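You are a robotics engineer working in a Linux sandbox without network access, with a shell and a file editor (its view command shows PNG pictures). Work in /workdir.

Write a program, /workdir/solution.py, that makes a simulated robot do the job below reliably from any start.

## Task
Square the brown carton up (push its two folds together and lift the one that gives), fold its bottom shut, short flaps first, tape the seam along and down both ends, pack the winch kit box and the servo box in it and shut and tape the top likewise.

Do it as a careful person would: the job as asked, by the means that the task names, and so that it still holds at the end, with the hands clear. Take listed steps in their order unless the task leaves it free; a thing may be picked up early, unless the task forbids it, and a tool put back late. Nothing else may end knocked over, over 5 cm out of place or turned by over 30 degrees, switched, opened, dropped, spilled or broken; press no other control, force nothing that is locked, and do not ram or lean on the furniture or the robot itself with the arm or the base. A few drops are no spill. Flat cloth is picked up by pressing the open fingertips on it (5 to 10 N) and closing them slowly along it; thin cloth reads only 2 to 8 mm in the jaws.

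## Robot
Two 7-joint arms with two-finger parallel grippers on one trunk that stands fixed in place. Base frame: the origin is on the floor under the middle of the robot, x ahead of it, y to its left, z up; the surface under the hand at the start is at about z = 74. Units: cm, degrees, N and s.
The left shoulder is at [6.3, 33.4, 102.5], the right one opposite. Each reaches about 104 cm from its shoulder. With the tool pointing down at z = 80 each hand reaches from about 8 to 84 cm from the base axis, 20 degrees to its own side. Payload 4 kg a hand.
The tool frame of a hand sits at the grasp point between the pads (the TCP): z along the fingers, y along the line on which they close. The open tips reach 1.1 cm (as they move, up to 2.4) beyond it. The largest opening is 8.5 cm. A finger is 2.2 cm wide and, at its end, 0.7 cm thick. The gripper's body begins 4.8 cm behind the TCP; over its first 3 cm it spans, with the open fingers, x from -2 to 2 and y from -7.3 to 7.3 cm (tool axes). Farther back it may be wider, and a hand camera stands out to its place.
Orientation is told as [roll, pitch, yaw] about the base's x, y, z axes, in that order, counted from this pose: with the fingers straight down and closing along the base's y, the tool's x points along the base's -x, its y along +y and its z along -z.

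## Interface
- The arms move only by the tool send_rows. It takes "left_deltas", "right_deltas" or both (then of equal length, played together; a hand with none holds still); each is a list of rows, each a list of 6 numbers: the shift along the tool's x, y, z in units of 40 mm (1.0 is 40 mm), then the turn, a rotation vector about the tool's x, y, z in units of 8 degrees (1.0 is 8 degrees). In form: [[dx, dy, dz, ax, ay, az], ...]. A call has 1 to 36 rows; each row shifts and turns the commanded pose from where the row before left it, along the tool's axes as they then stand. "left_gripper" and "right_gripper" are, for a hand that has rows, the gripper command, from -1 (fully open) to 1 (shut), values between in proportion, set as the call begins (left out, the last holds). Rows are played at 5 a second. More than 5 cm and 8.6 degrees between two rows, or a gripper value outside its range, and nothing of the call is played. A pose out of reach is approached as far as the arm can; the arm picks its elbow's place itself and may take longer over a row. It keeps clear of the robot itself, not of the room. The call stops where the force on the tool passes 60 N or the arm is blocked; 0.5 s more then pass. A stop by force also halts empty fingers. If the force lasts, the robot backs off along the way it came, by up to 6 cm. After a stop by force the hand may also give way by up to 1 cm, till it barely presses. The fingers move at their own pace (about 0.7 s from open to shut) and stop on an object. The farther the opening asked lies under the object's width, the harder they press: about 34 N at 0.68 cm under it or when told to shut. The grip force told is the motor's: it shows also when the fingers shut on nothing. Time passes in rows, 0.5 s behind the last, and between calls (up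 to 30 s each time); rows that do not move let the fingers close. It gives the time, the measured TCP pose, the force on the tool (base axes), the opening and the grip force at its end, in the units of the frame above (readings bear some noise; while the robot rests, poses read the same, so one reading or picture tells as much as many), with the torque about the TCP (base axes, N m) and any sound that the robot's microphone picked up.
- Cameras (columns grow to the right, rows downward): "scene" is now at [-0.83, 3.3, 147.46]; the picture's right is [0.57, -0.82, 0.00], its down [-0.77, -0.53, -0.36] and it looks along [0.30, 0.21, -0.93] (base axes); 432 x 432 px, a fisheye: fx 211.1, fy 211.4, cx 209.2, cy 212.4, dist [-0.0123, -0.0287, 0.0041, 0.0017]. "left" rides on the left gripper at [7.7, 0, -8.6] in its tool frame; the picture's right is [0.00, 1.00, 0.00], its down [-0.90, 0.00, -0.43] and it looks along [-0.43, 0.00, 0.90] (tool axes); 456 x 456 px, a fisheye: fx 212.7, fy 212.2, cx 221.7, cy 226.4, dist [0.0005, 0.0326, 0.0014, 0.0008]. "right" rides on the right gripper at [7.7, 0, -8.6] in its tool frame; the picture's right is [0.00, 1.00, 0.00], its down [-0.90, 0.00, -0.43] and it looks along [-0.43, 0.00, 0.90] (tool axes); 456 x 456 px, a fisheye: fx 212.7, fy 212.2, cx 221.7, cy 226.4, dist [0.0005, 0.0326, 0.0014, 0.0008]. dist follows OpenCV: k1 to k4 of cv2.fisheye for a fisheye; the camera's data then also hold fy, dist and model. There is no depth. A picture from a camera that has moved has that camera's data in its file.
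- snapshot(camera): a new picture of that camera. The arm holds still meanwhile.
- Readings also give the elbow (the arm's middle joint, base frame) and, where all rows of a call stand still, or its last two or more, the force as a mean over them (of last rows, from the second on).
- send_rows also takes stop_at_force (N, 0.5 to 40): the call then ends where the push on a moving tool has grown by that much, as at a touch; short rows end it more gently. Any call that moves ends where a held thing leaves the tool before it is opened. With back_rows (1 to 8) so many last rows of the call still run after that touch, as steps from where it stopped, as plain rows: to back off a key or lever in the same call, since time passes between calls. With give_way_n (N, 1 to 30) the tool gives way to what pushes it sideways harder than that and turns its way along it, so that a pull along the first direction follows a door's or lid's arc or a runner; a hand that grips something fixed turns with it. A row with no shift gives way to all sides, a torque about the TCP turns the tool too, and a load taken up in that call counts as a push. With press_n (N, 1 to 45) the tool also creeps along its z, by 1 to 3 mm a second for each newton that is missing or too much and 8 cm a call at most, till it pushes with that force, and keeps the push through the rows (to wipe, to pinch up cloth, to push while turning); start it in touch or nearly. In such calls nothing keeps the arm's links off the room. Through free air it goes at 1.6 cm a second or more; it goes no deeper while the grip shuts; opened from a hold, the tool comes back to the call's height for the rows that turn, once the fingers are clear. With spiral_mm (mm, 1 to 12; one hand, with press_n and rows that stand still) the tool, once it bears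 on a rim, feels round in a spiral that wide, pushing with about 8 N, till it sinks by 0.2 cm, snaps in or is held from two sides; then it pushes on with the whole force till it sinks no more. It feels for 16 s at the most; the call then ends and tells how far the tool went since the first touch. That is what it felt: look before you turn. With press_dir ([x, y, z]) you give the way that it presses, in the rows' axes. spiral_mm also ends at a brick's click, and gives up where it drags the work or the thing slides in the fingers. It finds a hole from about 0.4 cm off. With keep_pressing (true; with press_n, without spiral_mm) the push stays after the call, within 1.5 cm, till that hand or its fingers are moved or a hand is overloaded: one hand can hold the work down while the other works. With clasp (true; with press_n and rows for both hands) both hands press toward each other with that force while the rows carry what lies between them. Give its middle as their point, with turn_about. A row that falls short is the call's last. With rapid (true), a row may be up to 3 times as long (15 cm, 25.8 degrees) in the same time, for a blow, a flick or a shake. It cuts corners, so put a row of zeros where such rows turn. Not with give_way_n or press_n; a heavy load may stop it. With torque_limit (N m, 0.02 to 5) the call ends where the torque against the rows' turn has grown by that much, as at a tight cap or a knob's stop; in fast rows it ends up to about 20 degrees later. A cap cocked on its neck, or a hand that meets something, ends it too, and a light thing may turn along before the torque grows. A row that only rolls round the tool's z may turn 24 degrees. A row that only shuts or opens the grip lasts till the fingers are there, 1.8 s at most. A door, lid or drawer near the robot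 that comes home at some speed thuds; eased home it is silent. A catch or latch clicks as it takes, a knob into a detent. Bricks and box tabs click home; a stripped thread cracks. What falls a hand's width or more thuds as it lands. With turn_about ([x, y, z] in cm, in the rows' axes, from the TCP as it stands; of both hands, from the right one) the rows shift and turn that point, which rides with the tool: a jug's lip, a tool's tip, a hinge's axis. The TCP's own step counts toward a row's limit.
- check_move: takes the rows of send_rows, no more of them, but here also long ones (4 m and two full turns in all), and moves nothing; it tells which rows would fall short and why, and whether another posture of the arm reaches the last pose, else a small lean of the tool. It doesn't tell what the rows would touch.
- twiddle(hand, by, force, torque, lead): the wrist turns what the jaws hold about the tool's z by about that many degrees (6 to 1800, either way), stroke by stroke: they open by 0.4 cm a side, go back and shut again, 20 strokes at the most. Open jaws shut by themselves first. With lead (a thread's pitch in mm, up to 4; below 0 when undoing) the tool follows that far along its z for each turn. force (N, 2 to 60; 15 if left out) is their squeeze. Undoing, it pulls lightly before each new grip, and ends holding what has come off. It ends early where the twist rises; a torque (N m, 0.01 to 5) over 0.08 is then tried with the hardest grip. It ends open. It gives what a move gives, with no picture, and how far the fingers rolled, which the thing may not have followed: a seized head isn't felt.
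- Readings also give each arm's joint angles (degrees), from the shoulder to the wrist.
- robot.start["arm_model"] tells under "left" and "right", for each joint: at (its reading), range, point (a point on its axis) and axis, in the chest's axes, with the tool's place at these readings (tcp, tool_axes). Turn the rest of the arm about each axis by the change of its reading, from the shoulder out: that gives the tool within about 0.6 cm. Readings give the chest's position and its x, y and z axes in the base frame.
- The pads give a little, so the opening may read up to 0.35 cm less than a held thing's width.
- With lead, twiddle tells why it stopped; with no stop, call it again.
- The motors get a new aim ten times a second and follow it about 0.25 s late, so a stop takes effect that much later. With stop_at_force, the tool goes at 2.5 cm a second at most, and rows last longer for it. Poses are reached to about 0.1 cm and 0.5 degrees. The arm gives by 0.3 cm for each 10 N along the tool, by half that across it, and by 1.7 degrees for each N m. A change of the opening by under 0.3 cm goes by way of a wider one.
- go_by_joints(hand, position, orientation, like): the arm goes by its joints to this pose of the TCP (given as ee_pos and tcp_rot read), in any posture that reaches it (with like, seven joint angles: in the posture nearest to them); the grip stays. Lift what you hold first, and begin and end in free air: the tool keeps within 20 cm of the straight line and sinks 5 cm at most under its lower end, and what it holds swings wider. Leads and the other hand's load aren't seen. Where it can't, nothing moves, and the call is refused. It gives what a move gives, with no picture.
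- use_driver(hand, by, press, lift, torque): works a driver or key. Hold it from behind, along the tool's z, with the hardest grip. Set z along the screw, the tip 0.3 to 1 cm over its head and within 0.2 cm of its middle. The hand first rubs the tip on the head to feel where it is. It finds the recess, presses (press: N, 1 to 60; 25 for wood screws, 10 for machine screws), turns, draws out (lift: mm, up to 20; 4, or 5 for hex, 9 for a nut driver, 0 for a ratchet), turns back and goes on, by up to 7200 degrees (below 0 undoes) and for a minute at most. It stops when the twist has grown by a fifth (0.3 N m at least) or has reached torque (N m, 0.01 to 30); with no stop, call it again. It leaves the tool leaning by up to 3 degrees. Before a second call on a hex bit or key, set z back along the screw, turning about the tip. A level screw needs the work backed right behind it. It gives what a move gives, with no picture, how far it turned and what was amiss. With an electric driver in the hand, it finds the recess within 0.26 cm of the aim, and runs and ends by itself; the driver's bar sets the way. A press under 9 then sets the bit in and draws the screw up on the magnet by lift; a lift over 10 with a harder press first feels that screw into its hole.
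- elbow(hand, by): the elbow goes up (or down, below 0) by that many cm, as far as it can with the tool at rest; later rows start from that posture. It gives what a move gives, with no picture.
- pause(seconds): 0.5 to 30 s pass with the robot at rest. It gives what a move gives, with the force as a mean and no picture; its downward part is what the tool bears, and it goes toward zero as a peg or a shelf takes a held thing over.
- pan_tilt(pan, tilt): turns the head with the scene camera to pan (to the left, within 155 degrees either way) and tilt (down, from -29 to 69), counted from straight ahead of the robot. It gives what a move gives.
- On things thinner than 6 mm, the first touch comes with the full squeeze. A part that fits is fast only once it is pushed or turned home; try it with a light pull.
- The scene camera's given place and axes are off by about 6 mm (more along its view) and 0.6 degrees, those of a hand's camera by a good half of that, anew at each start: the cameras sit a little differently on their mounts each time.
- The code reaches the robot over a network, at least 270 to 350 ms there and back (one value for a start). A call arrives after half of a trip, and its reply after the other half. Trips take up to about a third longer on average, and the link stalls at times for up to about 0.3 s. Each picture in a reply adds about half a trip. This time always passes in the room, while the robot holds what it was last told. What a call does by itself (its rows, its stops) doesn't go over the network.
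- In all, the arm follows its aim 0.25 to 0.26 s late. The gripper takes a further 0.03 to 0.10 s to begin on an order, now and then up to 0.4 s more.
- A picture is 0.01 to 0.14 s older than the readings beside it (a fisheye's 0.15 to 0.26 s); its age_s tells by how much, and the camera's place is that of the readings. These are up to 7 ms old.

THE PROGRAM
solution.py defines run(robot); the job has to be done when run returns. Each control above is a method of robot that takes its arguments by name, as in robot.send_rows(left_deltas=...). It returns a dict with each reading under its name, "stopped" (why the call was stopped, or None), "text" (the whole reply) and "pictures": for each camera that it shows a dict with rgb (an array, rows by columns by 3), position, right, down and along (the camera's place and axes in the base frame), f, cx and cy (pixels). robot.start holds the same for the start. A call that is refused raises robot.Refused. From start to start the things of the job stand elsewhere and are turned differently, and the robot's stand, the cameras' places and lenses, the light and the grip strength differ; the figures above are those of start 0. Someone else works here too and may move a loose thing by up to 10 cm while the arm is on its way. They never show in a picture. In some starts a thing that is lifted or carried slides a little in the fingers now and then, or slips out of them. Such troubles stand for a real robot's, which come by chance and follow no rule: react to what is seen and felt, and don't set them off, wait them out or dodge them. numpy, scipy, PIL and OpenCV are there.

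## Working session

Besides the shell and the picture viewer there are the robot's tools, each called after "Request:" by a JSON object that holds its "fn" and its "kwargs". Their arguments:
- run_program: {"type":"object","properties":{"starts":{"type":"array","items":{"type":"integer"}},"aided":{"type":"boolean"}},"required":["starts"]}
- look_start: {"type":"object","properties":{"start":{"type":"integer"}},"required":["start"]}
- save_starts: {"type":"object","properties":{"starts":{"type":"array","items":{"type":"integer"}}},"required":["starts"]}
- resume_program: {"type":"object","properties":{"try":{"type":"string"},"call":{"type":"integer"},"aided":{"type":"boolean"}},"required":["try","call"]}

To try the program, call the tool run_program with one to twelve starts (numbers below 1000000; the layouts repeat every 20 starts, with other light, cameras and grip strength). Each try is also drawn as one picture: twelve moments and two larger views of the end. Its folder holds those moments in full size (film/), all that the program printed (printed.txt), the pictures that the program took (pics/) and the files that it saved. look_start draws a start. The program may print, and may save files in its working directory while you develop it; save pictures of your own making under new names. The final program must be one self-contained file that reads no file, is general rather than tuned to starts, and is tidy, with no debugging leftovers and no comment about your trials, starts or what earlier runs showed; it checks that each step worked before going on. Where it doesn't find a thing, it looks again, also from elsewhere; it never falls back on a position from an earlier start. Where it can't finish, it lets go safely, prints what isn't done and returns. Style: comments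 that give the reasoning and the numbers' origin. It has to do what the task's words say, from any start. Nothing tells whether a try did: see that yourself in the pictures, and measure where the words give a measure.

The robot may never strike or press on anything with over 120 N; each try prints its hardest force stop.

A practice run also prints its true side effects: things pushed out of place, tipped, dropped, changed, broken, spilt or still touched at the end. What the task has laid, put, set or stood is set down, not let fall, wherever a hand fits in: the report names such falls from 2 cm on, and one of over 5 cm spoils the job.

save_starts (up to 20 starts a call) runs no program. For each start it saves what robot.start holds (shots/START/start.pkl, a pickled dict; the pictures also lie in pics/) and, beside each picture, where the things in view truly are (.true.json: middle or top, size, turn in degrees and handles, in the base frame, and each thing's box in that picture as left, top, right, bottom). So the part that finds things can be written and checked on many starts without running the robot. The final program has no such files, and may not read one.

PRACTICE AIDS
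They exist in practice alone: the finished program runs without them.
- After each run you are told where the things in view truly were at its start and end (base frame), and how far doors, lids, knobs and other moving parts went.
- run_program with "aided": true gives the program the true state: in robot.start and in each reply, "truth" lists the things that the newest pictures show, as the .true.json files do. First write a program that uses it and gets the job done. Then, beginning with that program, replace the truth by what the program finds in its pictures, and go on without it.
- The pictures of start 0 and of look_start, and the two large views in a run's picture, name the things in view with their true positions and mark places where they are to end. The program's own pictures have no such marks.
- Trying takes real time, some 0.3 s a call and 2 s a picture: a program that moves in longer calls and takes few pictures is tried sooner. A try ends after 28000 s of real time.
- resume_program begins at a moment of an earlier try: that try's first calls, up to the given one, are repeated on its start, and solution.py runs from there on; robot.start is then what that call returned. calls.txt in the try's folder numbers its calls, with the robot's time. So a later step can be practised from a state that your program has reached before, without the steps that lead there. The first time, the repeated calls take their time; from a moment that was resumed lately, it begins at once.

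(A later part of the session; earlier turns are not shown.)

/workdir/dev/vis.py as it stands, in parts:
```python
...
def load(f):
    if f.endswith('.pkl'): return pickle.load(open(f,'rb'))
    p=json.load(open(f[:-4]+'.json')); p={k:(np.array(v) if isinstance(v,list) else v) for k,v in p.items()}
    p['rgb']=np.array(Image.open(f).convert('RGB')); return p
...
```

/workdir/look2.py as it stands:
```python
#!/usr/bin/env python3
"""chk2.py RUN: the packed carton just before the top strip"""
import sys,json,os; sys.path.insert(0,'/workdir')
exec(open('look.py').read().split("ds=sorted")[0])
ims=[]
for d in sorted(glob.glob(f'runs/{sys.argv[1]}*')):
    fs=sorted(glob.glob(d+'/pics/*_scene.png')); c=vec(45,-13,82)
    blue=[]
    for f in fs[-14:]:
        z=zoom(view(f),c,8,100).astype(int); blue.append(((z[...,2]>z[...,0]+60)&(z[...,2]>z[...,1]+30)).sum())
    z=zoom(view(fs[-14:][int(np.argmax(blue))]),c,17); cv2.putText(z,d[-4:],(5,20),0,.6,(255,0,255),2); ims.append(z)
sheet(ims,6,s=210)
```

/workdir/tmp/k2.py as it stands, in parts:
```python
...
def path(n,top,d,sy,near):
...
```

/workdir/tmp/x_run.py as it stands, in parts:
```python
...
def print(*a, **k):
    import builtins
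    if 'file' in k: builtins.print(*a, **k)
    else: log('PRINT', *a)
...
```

View /workdir/tmp/a087_0.png

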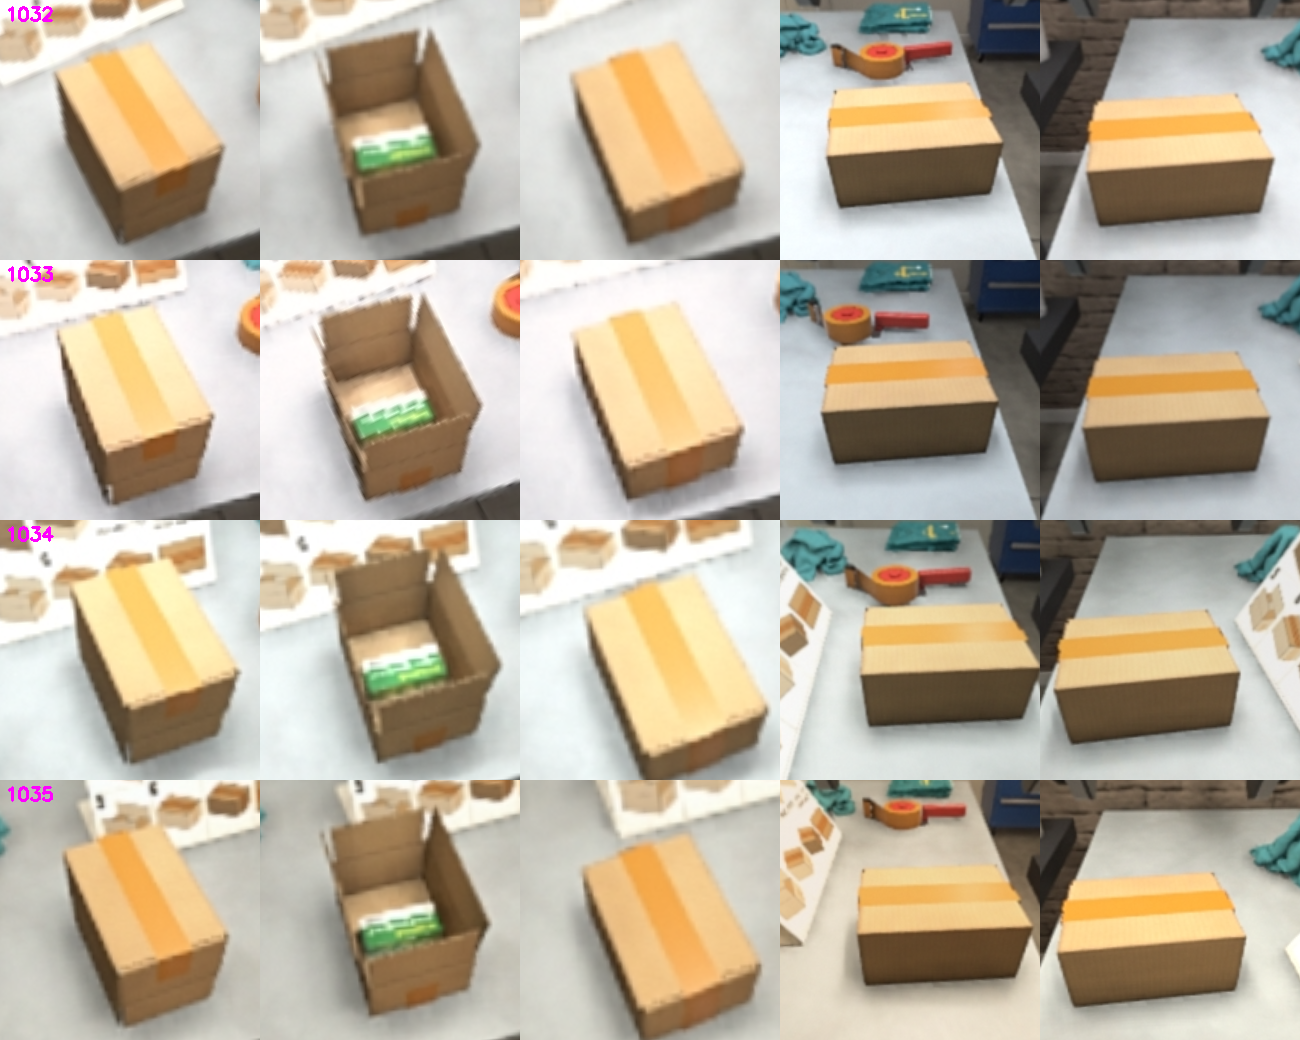

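View /workdir/tmp/a087_4.png

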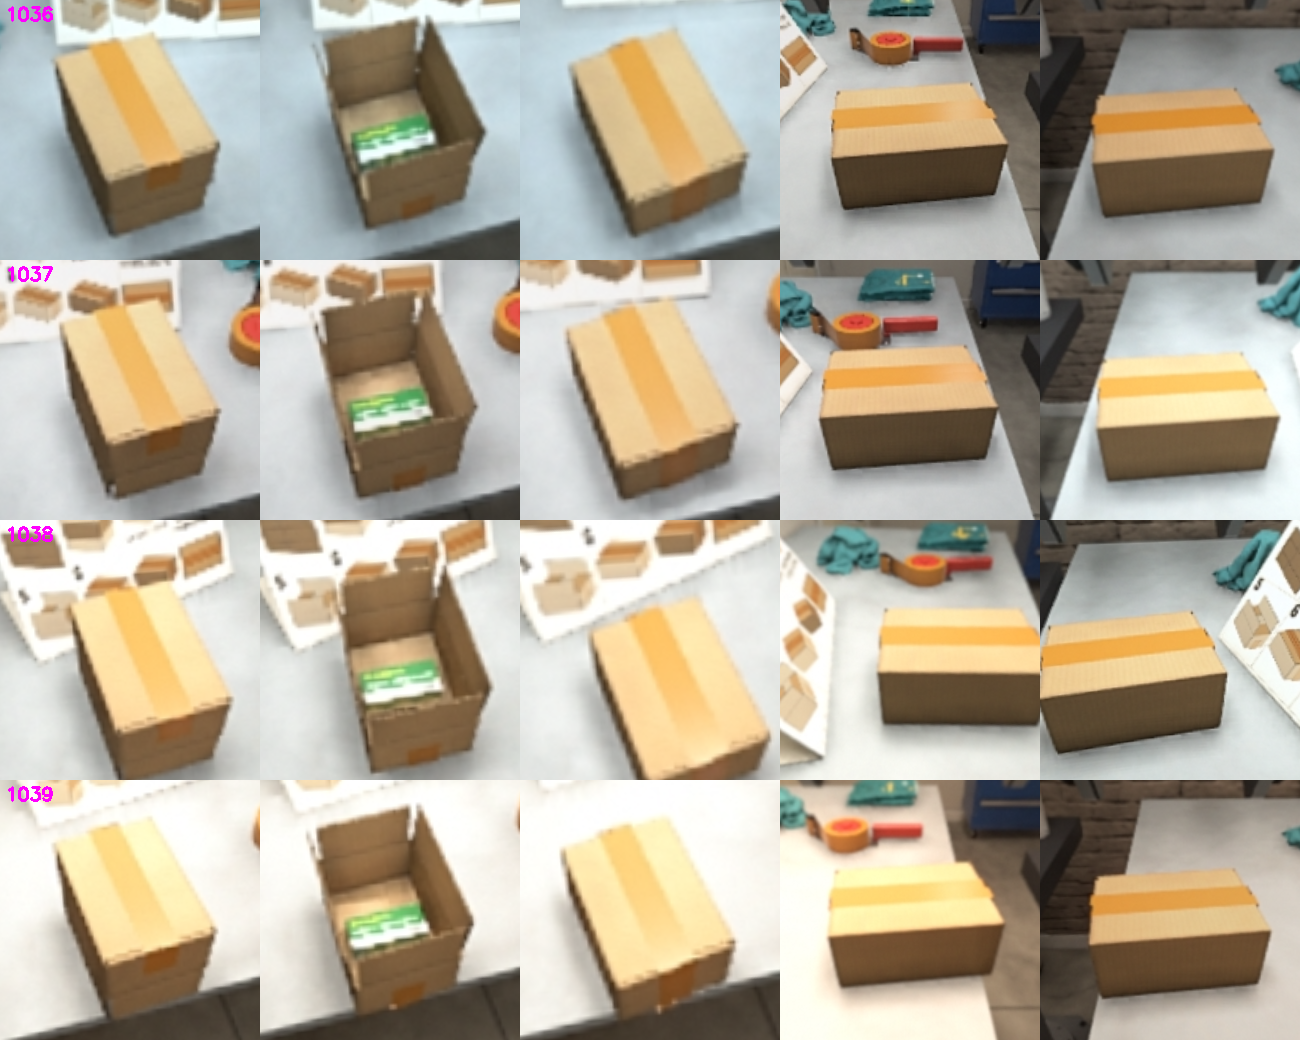

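View /workdir/tmp/a087_8.png

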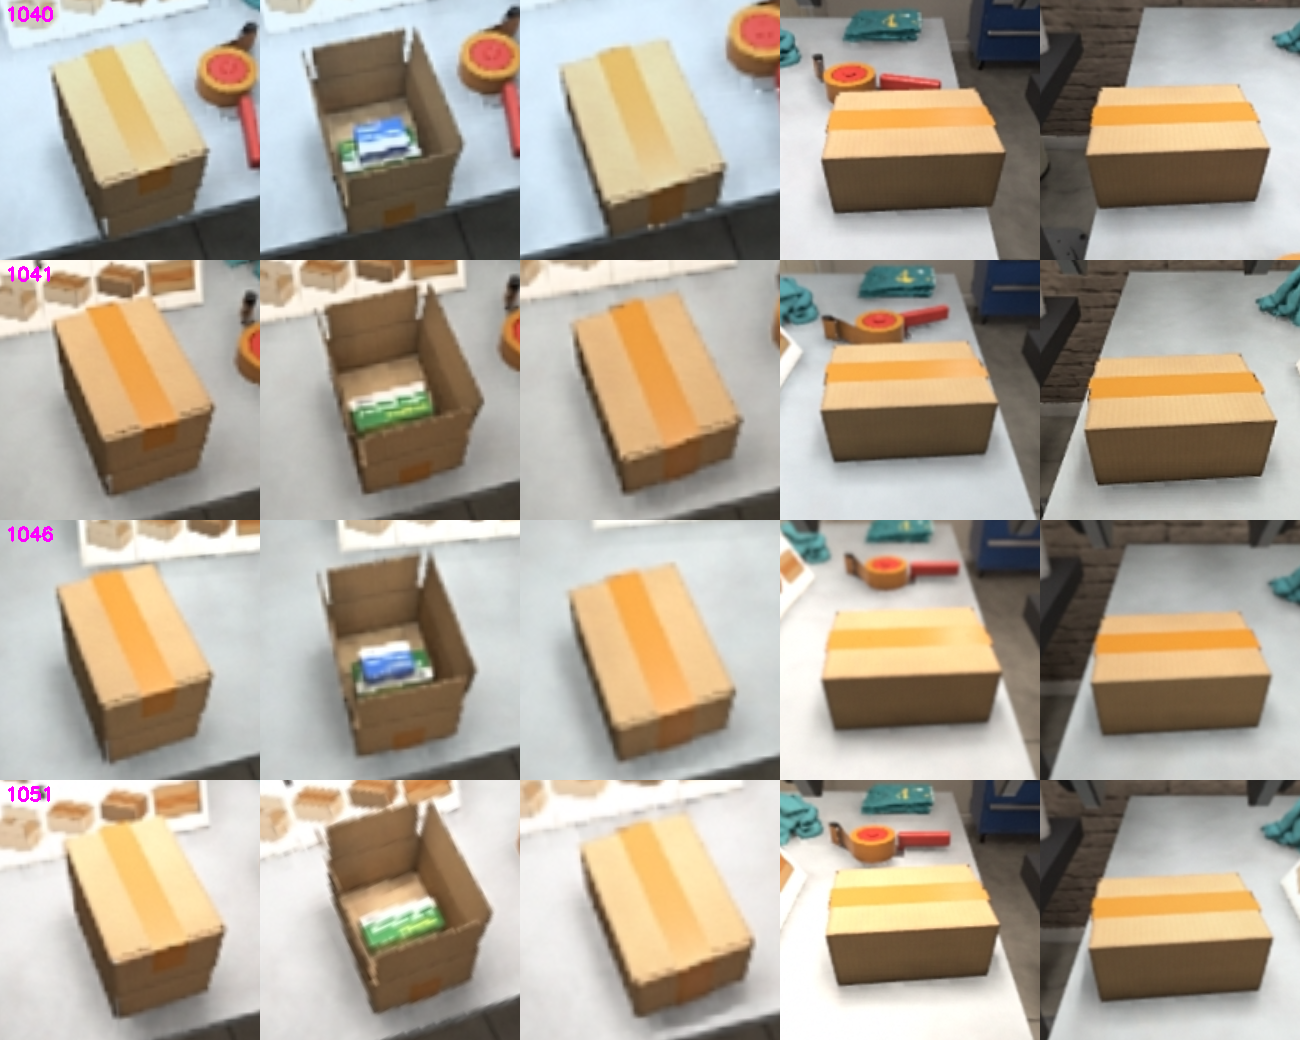

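```bash
cd /workdir && ./look2.py 087 && cp tmp/a.png tmp/a087_box.png
```

```text
(no output)
```

View /workdir/tmp/a087_box.png

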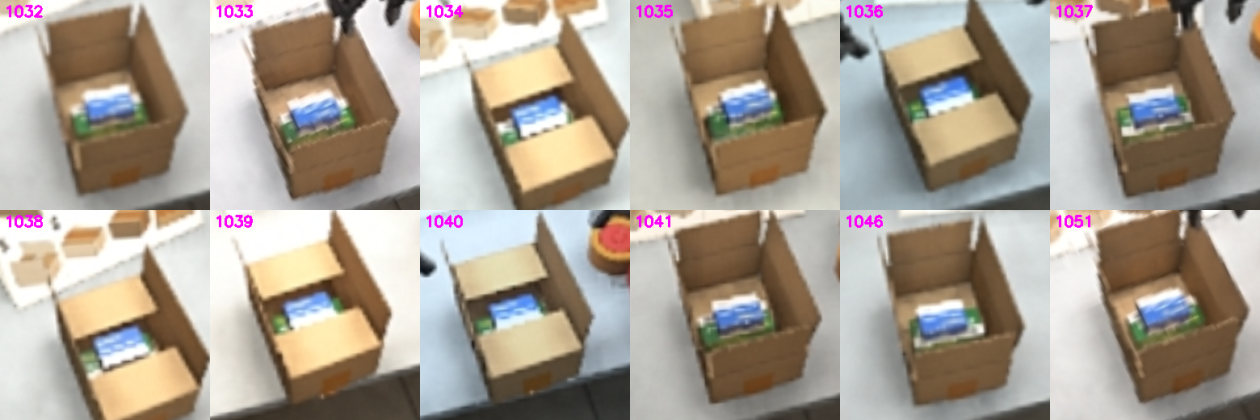

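View /workdir/runs/087_start1032/film.png

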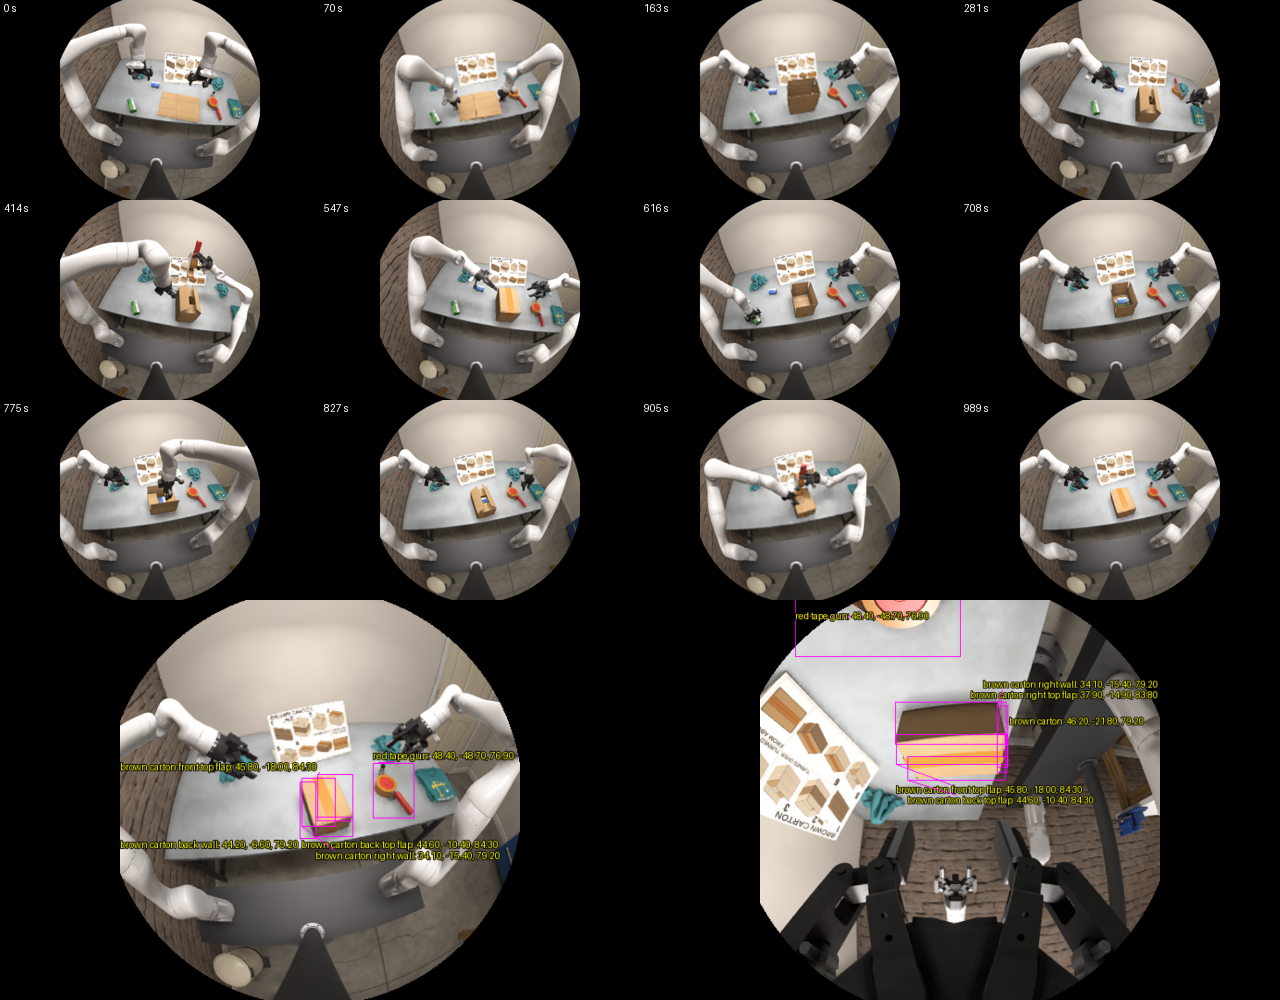

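```bash
cd /workdir && ls runs/087_start1032 runs/087_start1032/film
```

```text
runs/087_start1032:
calls.txt
film
film.png
pics
printed.txt
solution.py

runs/087_start1032/film:
00_0s.png
01_70s.png
02_163s.png
03_281s.png
04_414s.png
05_547s.png
06_616s.png
07_708s.png
08_775s.png
09_827s.png
10_905s.png
11_989s.png
```

```bash
cd /workdir && grep -n "^def \|^class \|^    def " solution.py | sed -n 1,200p | awk -F'def |class ' '{printf "%s%s; ", $1,$2}' | sed 's/  */ /g' | cut -c1-7000; echo; sed -n '/^def run/,$p' solution.py
```

```text
24:Trouble(Exception):; 30:vec(*parts):; 34:unit(v):; 38:sin(deg):; 42:cos(deg):; 46:wrap(deg, period=360.0):; 50:heading(deg):; 55:heading_of(way):; 59:at_height(p, z):; 63:rot(axis, deg):; 72:turn_of(R):; 81:frame(z, x):; 88:leaning(inward, deg):; 93:shifted(pose, by):; 97:between(a, b, step=4.0, turn=7.5, pivot=np.zeros(3)):; 111:through(*poses, **pace):; 115:apart(a, b):; 120:nearest(path, pose):; 126:Arm:; 129: __init__(self, start, hand):; 139: forward(self, q):; 149: solve(self, pose, q, rounds=12):; 166: margin(self, q):; 169: postures(self, pose):; 192: elbow_room(self, elbow):; 199: merit(self, q, path):; 210: plan(self, path, now, as_is):; 228:tip_length(gap):; 233:putting(point, R, part):; 238:Hands:; 241: __init__(self, robot):; 249: pose(self, hand):; 254: force(self, hand):; 257: gap(self, hand):; 260: joints(self, hand):; 263: call(self, name, keep=(), **arguments):; 275: count(self, sound):; 278: at_rest(self, hand):; 282: rows(self, hand, path):; 287: play(self, paths, gaps=None, **options):; 323: follow(self, paths, **options):; 331: rest_of(self, hand, path):; 336: move(self, goals, gaps=None, step=4.0, turn=7.5, **options):; 342: shift(self, shifts, **options):; 346: jaws(self, gaps):; 349: press(self, hand, path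, direction, force, **options):; 354: lasting(self, hand, poses):; 362: reach(self, plans, gaps=None):; 379: reaches(self, hand, path):; 383: picture(self, camera):; 393:evidence(votes):; 401:block(x, y, z):; 406:Place(namedtuple("Place", "x y yaw")):; 410: along(self):; 414: across(self):; 417: point(self, along=0.0, across=0.0, up=0.0):; 420: turned_near(self, yaw):; 424: distance(self, other):; 428:outline(place, half_along, half_across):; 444:carton_shape(pieces, height):; 448:flat_carton():; 454:lying_carton(corner=90.0):; 463:rim_height(on_flaps):; 468:standing_carton(on_flaps, short=0.0, long=0.0):; 482:Box:; 485: __init__(self, name, colour, length, width, height):; 497: outline(self, margin=0.0):; 500: grasp(self, place, ahead=0.0):; 510:gun_axes(yaw, slope=0.0, roll=0.0):; 515:disc(radius, z):; 526:fallen_gun(hub_shows):; 544:colour_classes(rgb, table):; 562:View:; 565: __init__(self, camera, picture, balls):; 585: own_fingers(self):; 596: project(self, points):; 603: sample(self, points):; 609: classes(self, points):; 613: table_colour(self):; 621:level_grid(xs, ys, z, step):; 626:Window:; 631: __init__(self, view, shape, place, margin):; 648: trust(self, shape):; 654: outline(self, shape, pose):; 665: score(self, shape, pose):; 671: areas(self, shape, pose):; 676:standing_at(place):; 680:climb(score, start, steps, fineness):; 689:mounting_error(view, tool):; 701: contrast(error):; 718:Sight:; 721: __init__(self, views):; 724: windows(self, shape, place, margin=6):; 729: score(windows, shape, place):; 733: fit(self, shape, guess, turns=(0,)):; 748: patch(self, shape):; 761: search(self, shape):; 764: gun_at_rest(self):; 795: colour_inside(self, colour, carton):; 801: table_edge(self):; 811:swapped_share(before, now):; 821:robot_balls(hands, camera):; 840:Eyes:;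 845: __init__(self, hands):; 852: view(self, camera):; 861: look(self, *cameras):; 864: align_scene(self, sight, shape, place):; 881:outward(place, hand, walls):; 887:flap_pose(hinge, inward, angle, radius, lean, clear=0.0):; 895:Opening:; 904: __init__(self, fold, way):; 908: drawn(angle):; 911: foot(self, angle):; 914: clearing(self):; 919: backing(self, angle):; 928: lifting(self, angle):; 947:clasp_pose(middle, axis, hand, half, roll, sway):; 970:holding(gun):; 975:held_gun(hand):; 979:raising(gun, bench):; 1001:from_above(point, camera_side, hand=RIGHT):; 1008:tail_arc(tail, yaw):; 1015:Seam:; 1018: __init__(self, place, top):; 1023: pose(self, s, up, slope):; 1027: where(self, gun):; 1033:glide(start, goal, count):; 1040:Job:; 1043: __init__(self, robot):; 1064: watch_pose(self, hand):; 1070: turn_head(self):; 1077: watch(self, *hands):; 1081: withdraw(self, by, height=31):; 1089: find(self, forms, guess, least, sight):; 1099: find_carton(self, guess=None, sight=None):; 1105: find_box(self, box, sight):; 1118: find_gun(self, sight):; 1122: still_there(self, *cameras):; 1129: overview(self):; 1137: survey(self):; 1151: pick(self, box, ahead, onward):; 1194: grip(self, hand, widths, name, gap=SHUT):; 1200: set_down(self, hand, pose, gap, leeway=5.5):; 1213: free_spot(self, box, zone, away=0.0):; 1229: hemmed_in(self, box):; 1234: draw_clear(self, box):; 1254: make_room(self):; 1273: flat_goal(self):; 1278: lay_straight(self):; 1302: push_fold(self, hand, way, *stages):; 1314: break_creases(self, tube, lifter, backer):; 1341: square_up(self):; 1385: carry(self, walls, heights, goal, roll, grips, arrived=lambda: None):; 1432: expect(self, short=0.0, long=0.0):; 1436: stand_up(self):; 1445: turn_over(self):; 1457: seam_place(self):; 1462: swivel(self, goal):; 1488: fold(self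, walls, radius, leans, angle, rests):; 1521: fold_short(self):; 1525: fold_long(self):; 1529: spread_flaps(self):; 1552: reseat(self, box, down):; 1565: pack(self, box, on):; 1608: seam(self):; 1612: gun_path(self, poses, step, turn):; 1616: steer(self, poses, step=3.0, turn=6.0, **options):; 1620: over_seam(self):; 1624: take_gun(self):; 1652: lift_gun(self):; 1665: put_gun_back(self):; 1682: find_fallen_gun(self):; 1690: come_down(self, plans, gap):; 1701: take_home(self, path, gap):; 1711: draw_gun_home(self, gun):; 1726: swing_gun_home(self, gun):; 1748: carry_gun_home(self, gun):; 1770: fetch_gun(self):; 1790: hold_poses(self, seam):; 1803: roller(self, seam):; 1806: bear(self, seam, push, force, give):; 1819: roll(self, seam, s, up, slope, push, force, step=0.4):; 1831: hold_flaps(self):; 1847: lay_strip(self):; 1912: tape(self):; 1940: steps(self):; 1959: let_go(self):; 1978: attempt(self, step):; 1991: give_up(self):; 2006:run(robot):; 

def run(robot):
    job = Job(robot)
    steps = job.steps()
    for done, (_, step) in enumerate(steps):
        if not job.attempt(step):
            job.give_up()
            print("Not done: " + "; ".join(name for name, _ in steps[done:]) + ".")
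            return
    print("Done: the carton is packed and taped.")
```

```bash
cd /workdir && python3 - <<'E'
import glob,json,os
d='runs/087_start1034'
for f in sorted(glob.glob(d+'/pics/*.json'))[-16:]:
    p=json.load(open(f)); print(os.path.basename(f),[round(x,1) for x in p['position']],[round(x,2) for x in p['along']])
E
for s in 1032 1033 1038 1051; do echo == $s; grep -n -i -E "thud|left the tool|slip|blocked|force" runs/087_start$s/calls.txt | grep -v stop_at_force | cut -c1-200 | head -5; done; head -5 runs/087_start1032/calls.txt | cut -c1-200
```

```text
341_left.json [37.7, 9.2, 104.2] [0.11, -0.82, -0.56]
342_right.json [43.8, -38.3, 104.3] [-0.1, 0.82, -0.57]
348_scene.json [1.8, -1.3, 149.1] [0.56, -0.1, -0.82]
349_left.json [43.4, 21.5, 109.7] [0.0, -0.91, -0.41]
350_right.json [43.2, -49.8, 109.8] [0.0, 0.91, -0.41]
353_scene.json [1.8, -1.3, 149.1] [0.56, -0.1, -0.82]
354_right.json [52.2, -46.3, 100.0] [-0.63, -0.12, -0.76]
356_scene.json [1.8, -1.3, 149.1] [0.56, -0.1, -0.82]
357_right.json [53.1, -46.6, 90.7] [-0.64, -0.12, -0.76]
361_right.json [54.3, -46.1, 81.1] [-0.81, -0.16, -0.57]
367_scene.json [1.8, -1.3, 149.1] [0.56, -0.1, -0.82]
368_left.json [36.5, 0.6, 108.8] [-0.08, 0.04, -1.0]
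372_right.json [58.8, -17.5, 102.0] [-0.12, 0.56, 0.82]
416_scene.json [1.8, -1.3, 149.1] [0.56, -0.1, -0.82]
417_left.json [43.6, 21.5, 109.7] [-0.0, -0.91, -0.41]
418_right.json [43.5, -49.4, 109.7] [0.0, 0.91, -0.41]
== 1032
== 1033
== 1038
== 1051
1 1.7 s pan_tilt
2 14.7 s go_by_joints
3 26.4 s go_by_joints
4 27.5 s send_rows
5 28.0 s snapshot
```

```bash
cd /workdir && sed -n 1786,2005p solution.py
```

```text
        raise Trouble("the tape gun does not lie in its place")

    # ---- taping

    def hold_poses(self, seam):
        """Open left fingertips on the flaps, the hand leaning out of the gun's way: first a finger
        on each flap, near the seam's end; then both on the left flap, by its hinge; then away."""
        def hold(point, inward, lean, gap):
            pose = putting(point, leaning(inward, lean), vec(1.1, 0, tip_length(gap)))
            return Pose(pose.p, pose.R @ rot(Z, 180))

        aside = hold(seam.middle + 5.8 * seam.across, -seam.across, 35, 7)
        # The half-open flaps' tips are 2.5 cm from the seam; both fingers land outside them.
        astride = hold(seam.middle - 6.5 * seam.along + 0.5 * seam.across,
                       heading(seam.yaw - 35), 20, 8)
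        return [astride, aside, shifted(aside, 3 * Z), shifted(aside, 12 * Z + 10 * seam.across)]

    def roller(self, seam):
        return seam.where(held_gun(self.hands.pose(RIGHT)))

    def bear(self, seam, push, force, give):
        """Brings the roller to bear on a face that gives by so much; tells where it touched.

        The push builds up by only 1 mm a second for each newton missing, and rolling off too
        early would tear the tape.
        """
        hands = self.hands
        if not hands.shift({RIGHT: 3.5 * push}, step=0.25, stop_at_force=2.5):
            raise Trouble("the roller did not meet the carton")
        touch = self.roller(seam)
        hands.press(RIGHT, [shifted(hands.aim[RIGHT], give * push)] * 14, push, force)
        return touch

    def roll(self, seam, s, up, slope, push, force, step=0.4):
        """Rolls to s or up, whichever is given, pressing the roller on along push.

        Tells whether the tape was heard to rip off its roll, which it does every 2.3 cm.
        """
        hands, now, before = self.hands, self.roller(seam), self.hands.count("rip")
        goal = seam.pose(now[0] if s is None else s, now[1] if up is None else up, slope)
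        hands.press(RIGHT, self.gun_path([goal], step, 3), push, force)
        if (held_gun(hands.pose(RIGHT)).p - goal.p) @ push > 2.5 or hands.gap(RIGHT) > HANDLE + 0.8:
            raise Trouble("the roller has left its way")
        return hands.count("rip") > before

    def hold_flaps(self):
        """With the gun waiting behind the carton, the left hand presses both long flaps down."""
        hands, seam = self.hands, self.seam()
        astride, aside, *leaving = self.hold_poses(seam)
        self.steer([self.over_seam(), seam.pose(15, 9, 86)])
        hands.reach({LEFT: [shifted(astride, 12 * Z + 18 * seam.across), shifted(astride, 12 * Z),
                            astride, aside, *leaving, self.watch_pose(LEFT)]}, {LEFT: 8})
        seen = self.carton
        self.still_there("scene", LEFT)
        # The roller has to stay within 1 cm of the seam: the mean of two looks errs less.
        self.carton = glide(seen, self.carton, 3)[1]
        astride = self.hold_poses(self.seam())[0]
        hands.move({LEFT: [shifted(astride, 12 * Z), shifted(astride, 6 * Z)]})
        hands.move({LEFT: astride}, step=0.4, stop_at_force=14)
        hands.press(LEFT, [hands.aim[LEFT]] * 4, -Z, 14, keep_pressing=True)

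    def lay_strip(self):
        """One strip: up the far wall, along the seam toward the robot and down the near wall.

        Tape sticks where the roller presses with about 5 N, and bridges 2 cm without. Pushed
        across its length, the gun pries the fingers open (at 5 cm times the grip force), so it
        points at each face as nearly as the room round the carton allows.
        """
        hands, seam = self.hands, self.seam()
        along, across, radius = seam.along, seam.across, ROLLER_RADIUS
        _, aside, *leaving = self.hold_poses(seam)
        self.steer([seam.pose(14.5, -1, 86), seam.pose(13.6, -LEG, 86)], 2)
        far = self.bear(seam, -along, 7, 0.6)[0] - radius
        if abs(far - LENGTH / 2) > 1.5:
            raise Trouble("the far wall is not where it was seen")
        near = far - LENGTH - CARD + 0.1
        # A tear at either very end of the strip does no harm.
        self.roll(seam, None, 0.8 - LEG, 86, -along, 7)
        hands.heard.clear()
        stuck = [self.roll(seam, None, -0.5, 86, -along, 7)]
        hands.shift({RIGHT: 2.8 * Z}, step=0.5)
        hands.at_rest(RIGHT)
        # It lands well inside the edge, or the push would squeeze it back off.
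        self.steer([seam.pose(far - 1.3, 2.3, 82)], 0.5)
        self.bear(seam, -Z, 8, 0)
        self.roll(seam, far - 6.8, None, 82, -Z, 8, 0.6)

        # These 7 cm of tape hold the flaps, so the left hand can leave the seam.
        hands.jaws({LEFT: OPEN})
        hands.shift({LEFT: 5 * Z}, step=1.5)
        hands.move({LEFT: [shifted(hands.aim[LEFT], 12 * across + 3 * Z),
                           shifted(aside, 5 * Z + 5 * across), shifted(aside, Z)]},
                   {LEFT: 7}, step=3)
        hands.press(LEFT, [hands.aim[LEFT]] * 7, -Z, 14, keep_pressing=True)
        hands.press(RIGHT, [hands.aim[RIGHT]] * 6, -Z, 8)
        # In three stretches, for a call tells of four sounds at most.
        stuck += [self.roll(seam, s, None, slope, -Z, 8, 0.6)
                  for s, slope in np.linspace((far - 6.8, 82), (near + 0.5, 78), 4)[1:]]

        # The carton's height is known, so the roller's tells how the gun sits in the fingers.
        seam.slid = self.roller(seam)[1] - radius
        # In a hop round the edge, past the lip that the long flaps' ends make there.
        hands.shift({RIGHT: 0.9 * Z}, step=0.5)
        hands.at_rest(RIGHT)
        for slope in (24, 29, 34, 39, 44):
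            hop = [seam.pose(near - 1, 1.6, 50), seam.pose(near - 1.9, 0.3, slope),
                   seam.pose(near - 1.9, -1.4, slope)]
            if hands.reaches(RIGHT, self.gun_path(hop + [shifted(hop[-1], -4 * Z)], 2, 6)):
                break
        self.steer(hop, 1.5, 5)
        self.bear(seam, along, 7, 0.3)
        stuck.append(self.roll(seam, None, 0.8 - LEG, slope, along, 7))
        torn = hands.count("snap")
        self.roll(seam, None, -LEG, slope, along, 7)

        # At a slope of about 50 degrees the blade meets the wall and cuts.
        hands.heard.clear()
        for slope in (44, *range(49, 66, 4)):
            self.roll(seam, None, None, slope, along, 5, 1.0)
            if hands.count("snap"):
                self.taped = all(stuck) and not torn
                break
        self.lift_gun()
        hands.move({LEFT: leaving}, step=1.5)
        self.watch(LEFT)

    def tape(self):
        goal = self.seam_place()
        self.forms = {a: standing_carton(self.on_flaps, 95, a) for a in (45, 90)}
        if not self.tries:
            self.taped = False
        elif self.gun_home:
            self.fetch_gun()
            self.watch()
            self.find_carton()
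        if not self.taped:
            if self.carton.distance(goal) > 3 or abs(self.carton.yaw - goal.yaw) > 8:
                height = rim_height(self.on_flaps) - 2.5
                self.carry("long", (height, height), goal, 0, LEVEL_CLASP)
            seated = self.take_gun()
            self.hold_flaps()
            if swapped_share(seated, self.eyes.view(RIGHT)) > 0.25:
                raise Trouble("the tape gun has slid in the fingers")
            self.lay_strip()
            self.put_gun_back()
            self.watch()
            self.find_carton()
        self.taped = self.taped and self.form == 90
        if not self.taped:
            raise Trouble("the strip of tape is not whole")
        self.expect(95, 90)

    # ---- the whole

    def steps(self):
        def shut(end):
            return [(f"fold the {end}'s short flaps", self.fold_short),
                    ("turn the seam toward the robot", lambda: self.swivel(self.seam_place())),
                    (f"fold the {end}'s long flaps", self.fold_long),
                    (f"tape the {end}", self.tape)]

        winch, servo = self.boxes
        return ([("find the things", self.survey), ("square the carton up", self.square_up),
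                 ("stand the carton up", self.stand_up)]
                + shut("bottom")
                + [("turn the carton over", self.turn_over),
                   ("spread the flaps", self.spread_flaps),
                   ("pack the winch kit box", lambda: self.pack(winch, 0.0)),
                   ("pack the servo box", lambda: self.pack(servo, winch.height)),
                   ("turn the short flaps toward the hands",
                    lambda: self.swivel(self.bench._replace(yaw=-90)))]
                + shut("top"))

    def let_go(self):
        """Brings both hands clear from wherever a step broke off; a load is put down first."""
        hands = self.hands
        if RIGHT in hands.loaded:
            self.lift_gun()
        for hand in sorted(set(BOTH) - hands.loaded):
            if hands.gap(hand) > 0.15 and hands.reading[hand + "_grip_force"] > 5:
                hands.jaws({hand: min(hands.gap(hand) + 2, OPEN)})
            try:
                self.withdraw({hand: -4 * hands.pose(hand).R[:, 2]})
            except Trouble:
                # At the end of its reach, a hand can only rise with its wrist drawn in.
                p, R = hands.pose(hand)
                hands.move({hand: from_above(at_height(p, TABLE + 31), R[:, 0], hand)}, step=2)
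        if hands.loaded:
            self.put_back()
        if self.bench:
            self.watch()

    def attempt(self, step):
        """Does a step; after a mishap it clears the hands, looks afresh and begins again."""
        for self.tries in range(TRIES):
            try:
                if self.tries and self.bench:
                    self.let_go()
                    self.find_carton()
                step()
                return True
            except Trouble as trouble:
                print(f"Trouble: {trouble}.")
        return False

    def give_up(self):
        """Leaves the hands empty and clear; what cannot be put back is set down where it is."""
        hands = self.hands
        with suppress(Trouble):
            return self.let_go()
        for hand in sorted(hands.loaded):
            with suppress(Trouble):
                hands.move({hand: Pose(at_height(hands.aim[hand].p, TABLE + 3), hands.aim[hand].R)},
                           step=0.5, stop_at_force=5)
                hands.loaded.discard(hand)
                hands.jaws({hand: OPEN})
        with suppress(Trouble):
            self.withdraw({hand: 3 * Z for hand in BOTH})
```

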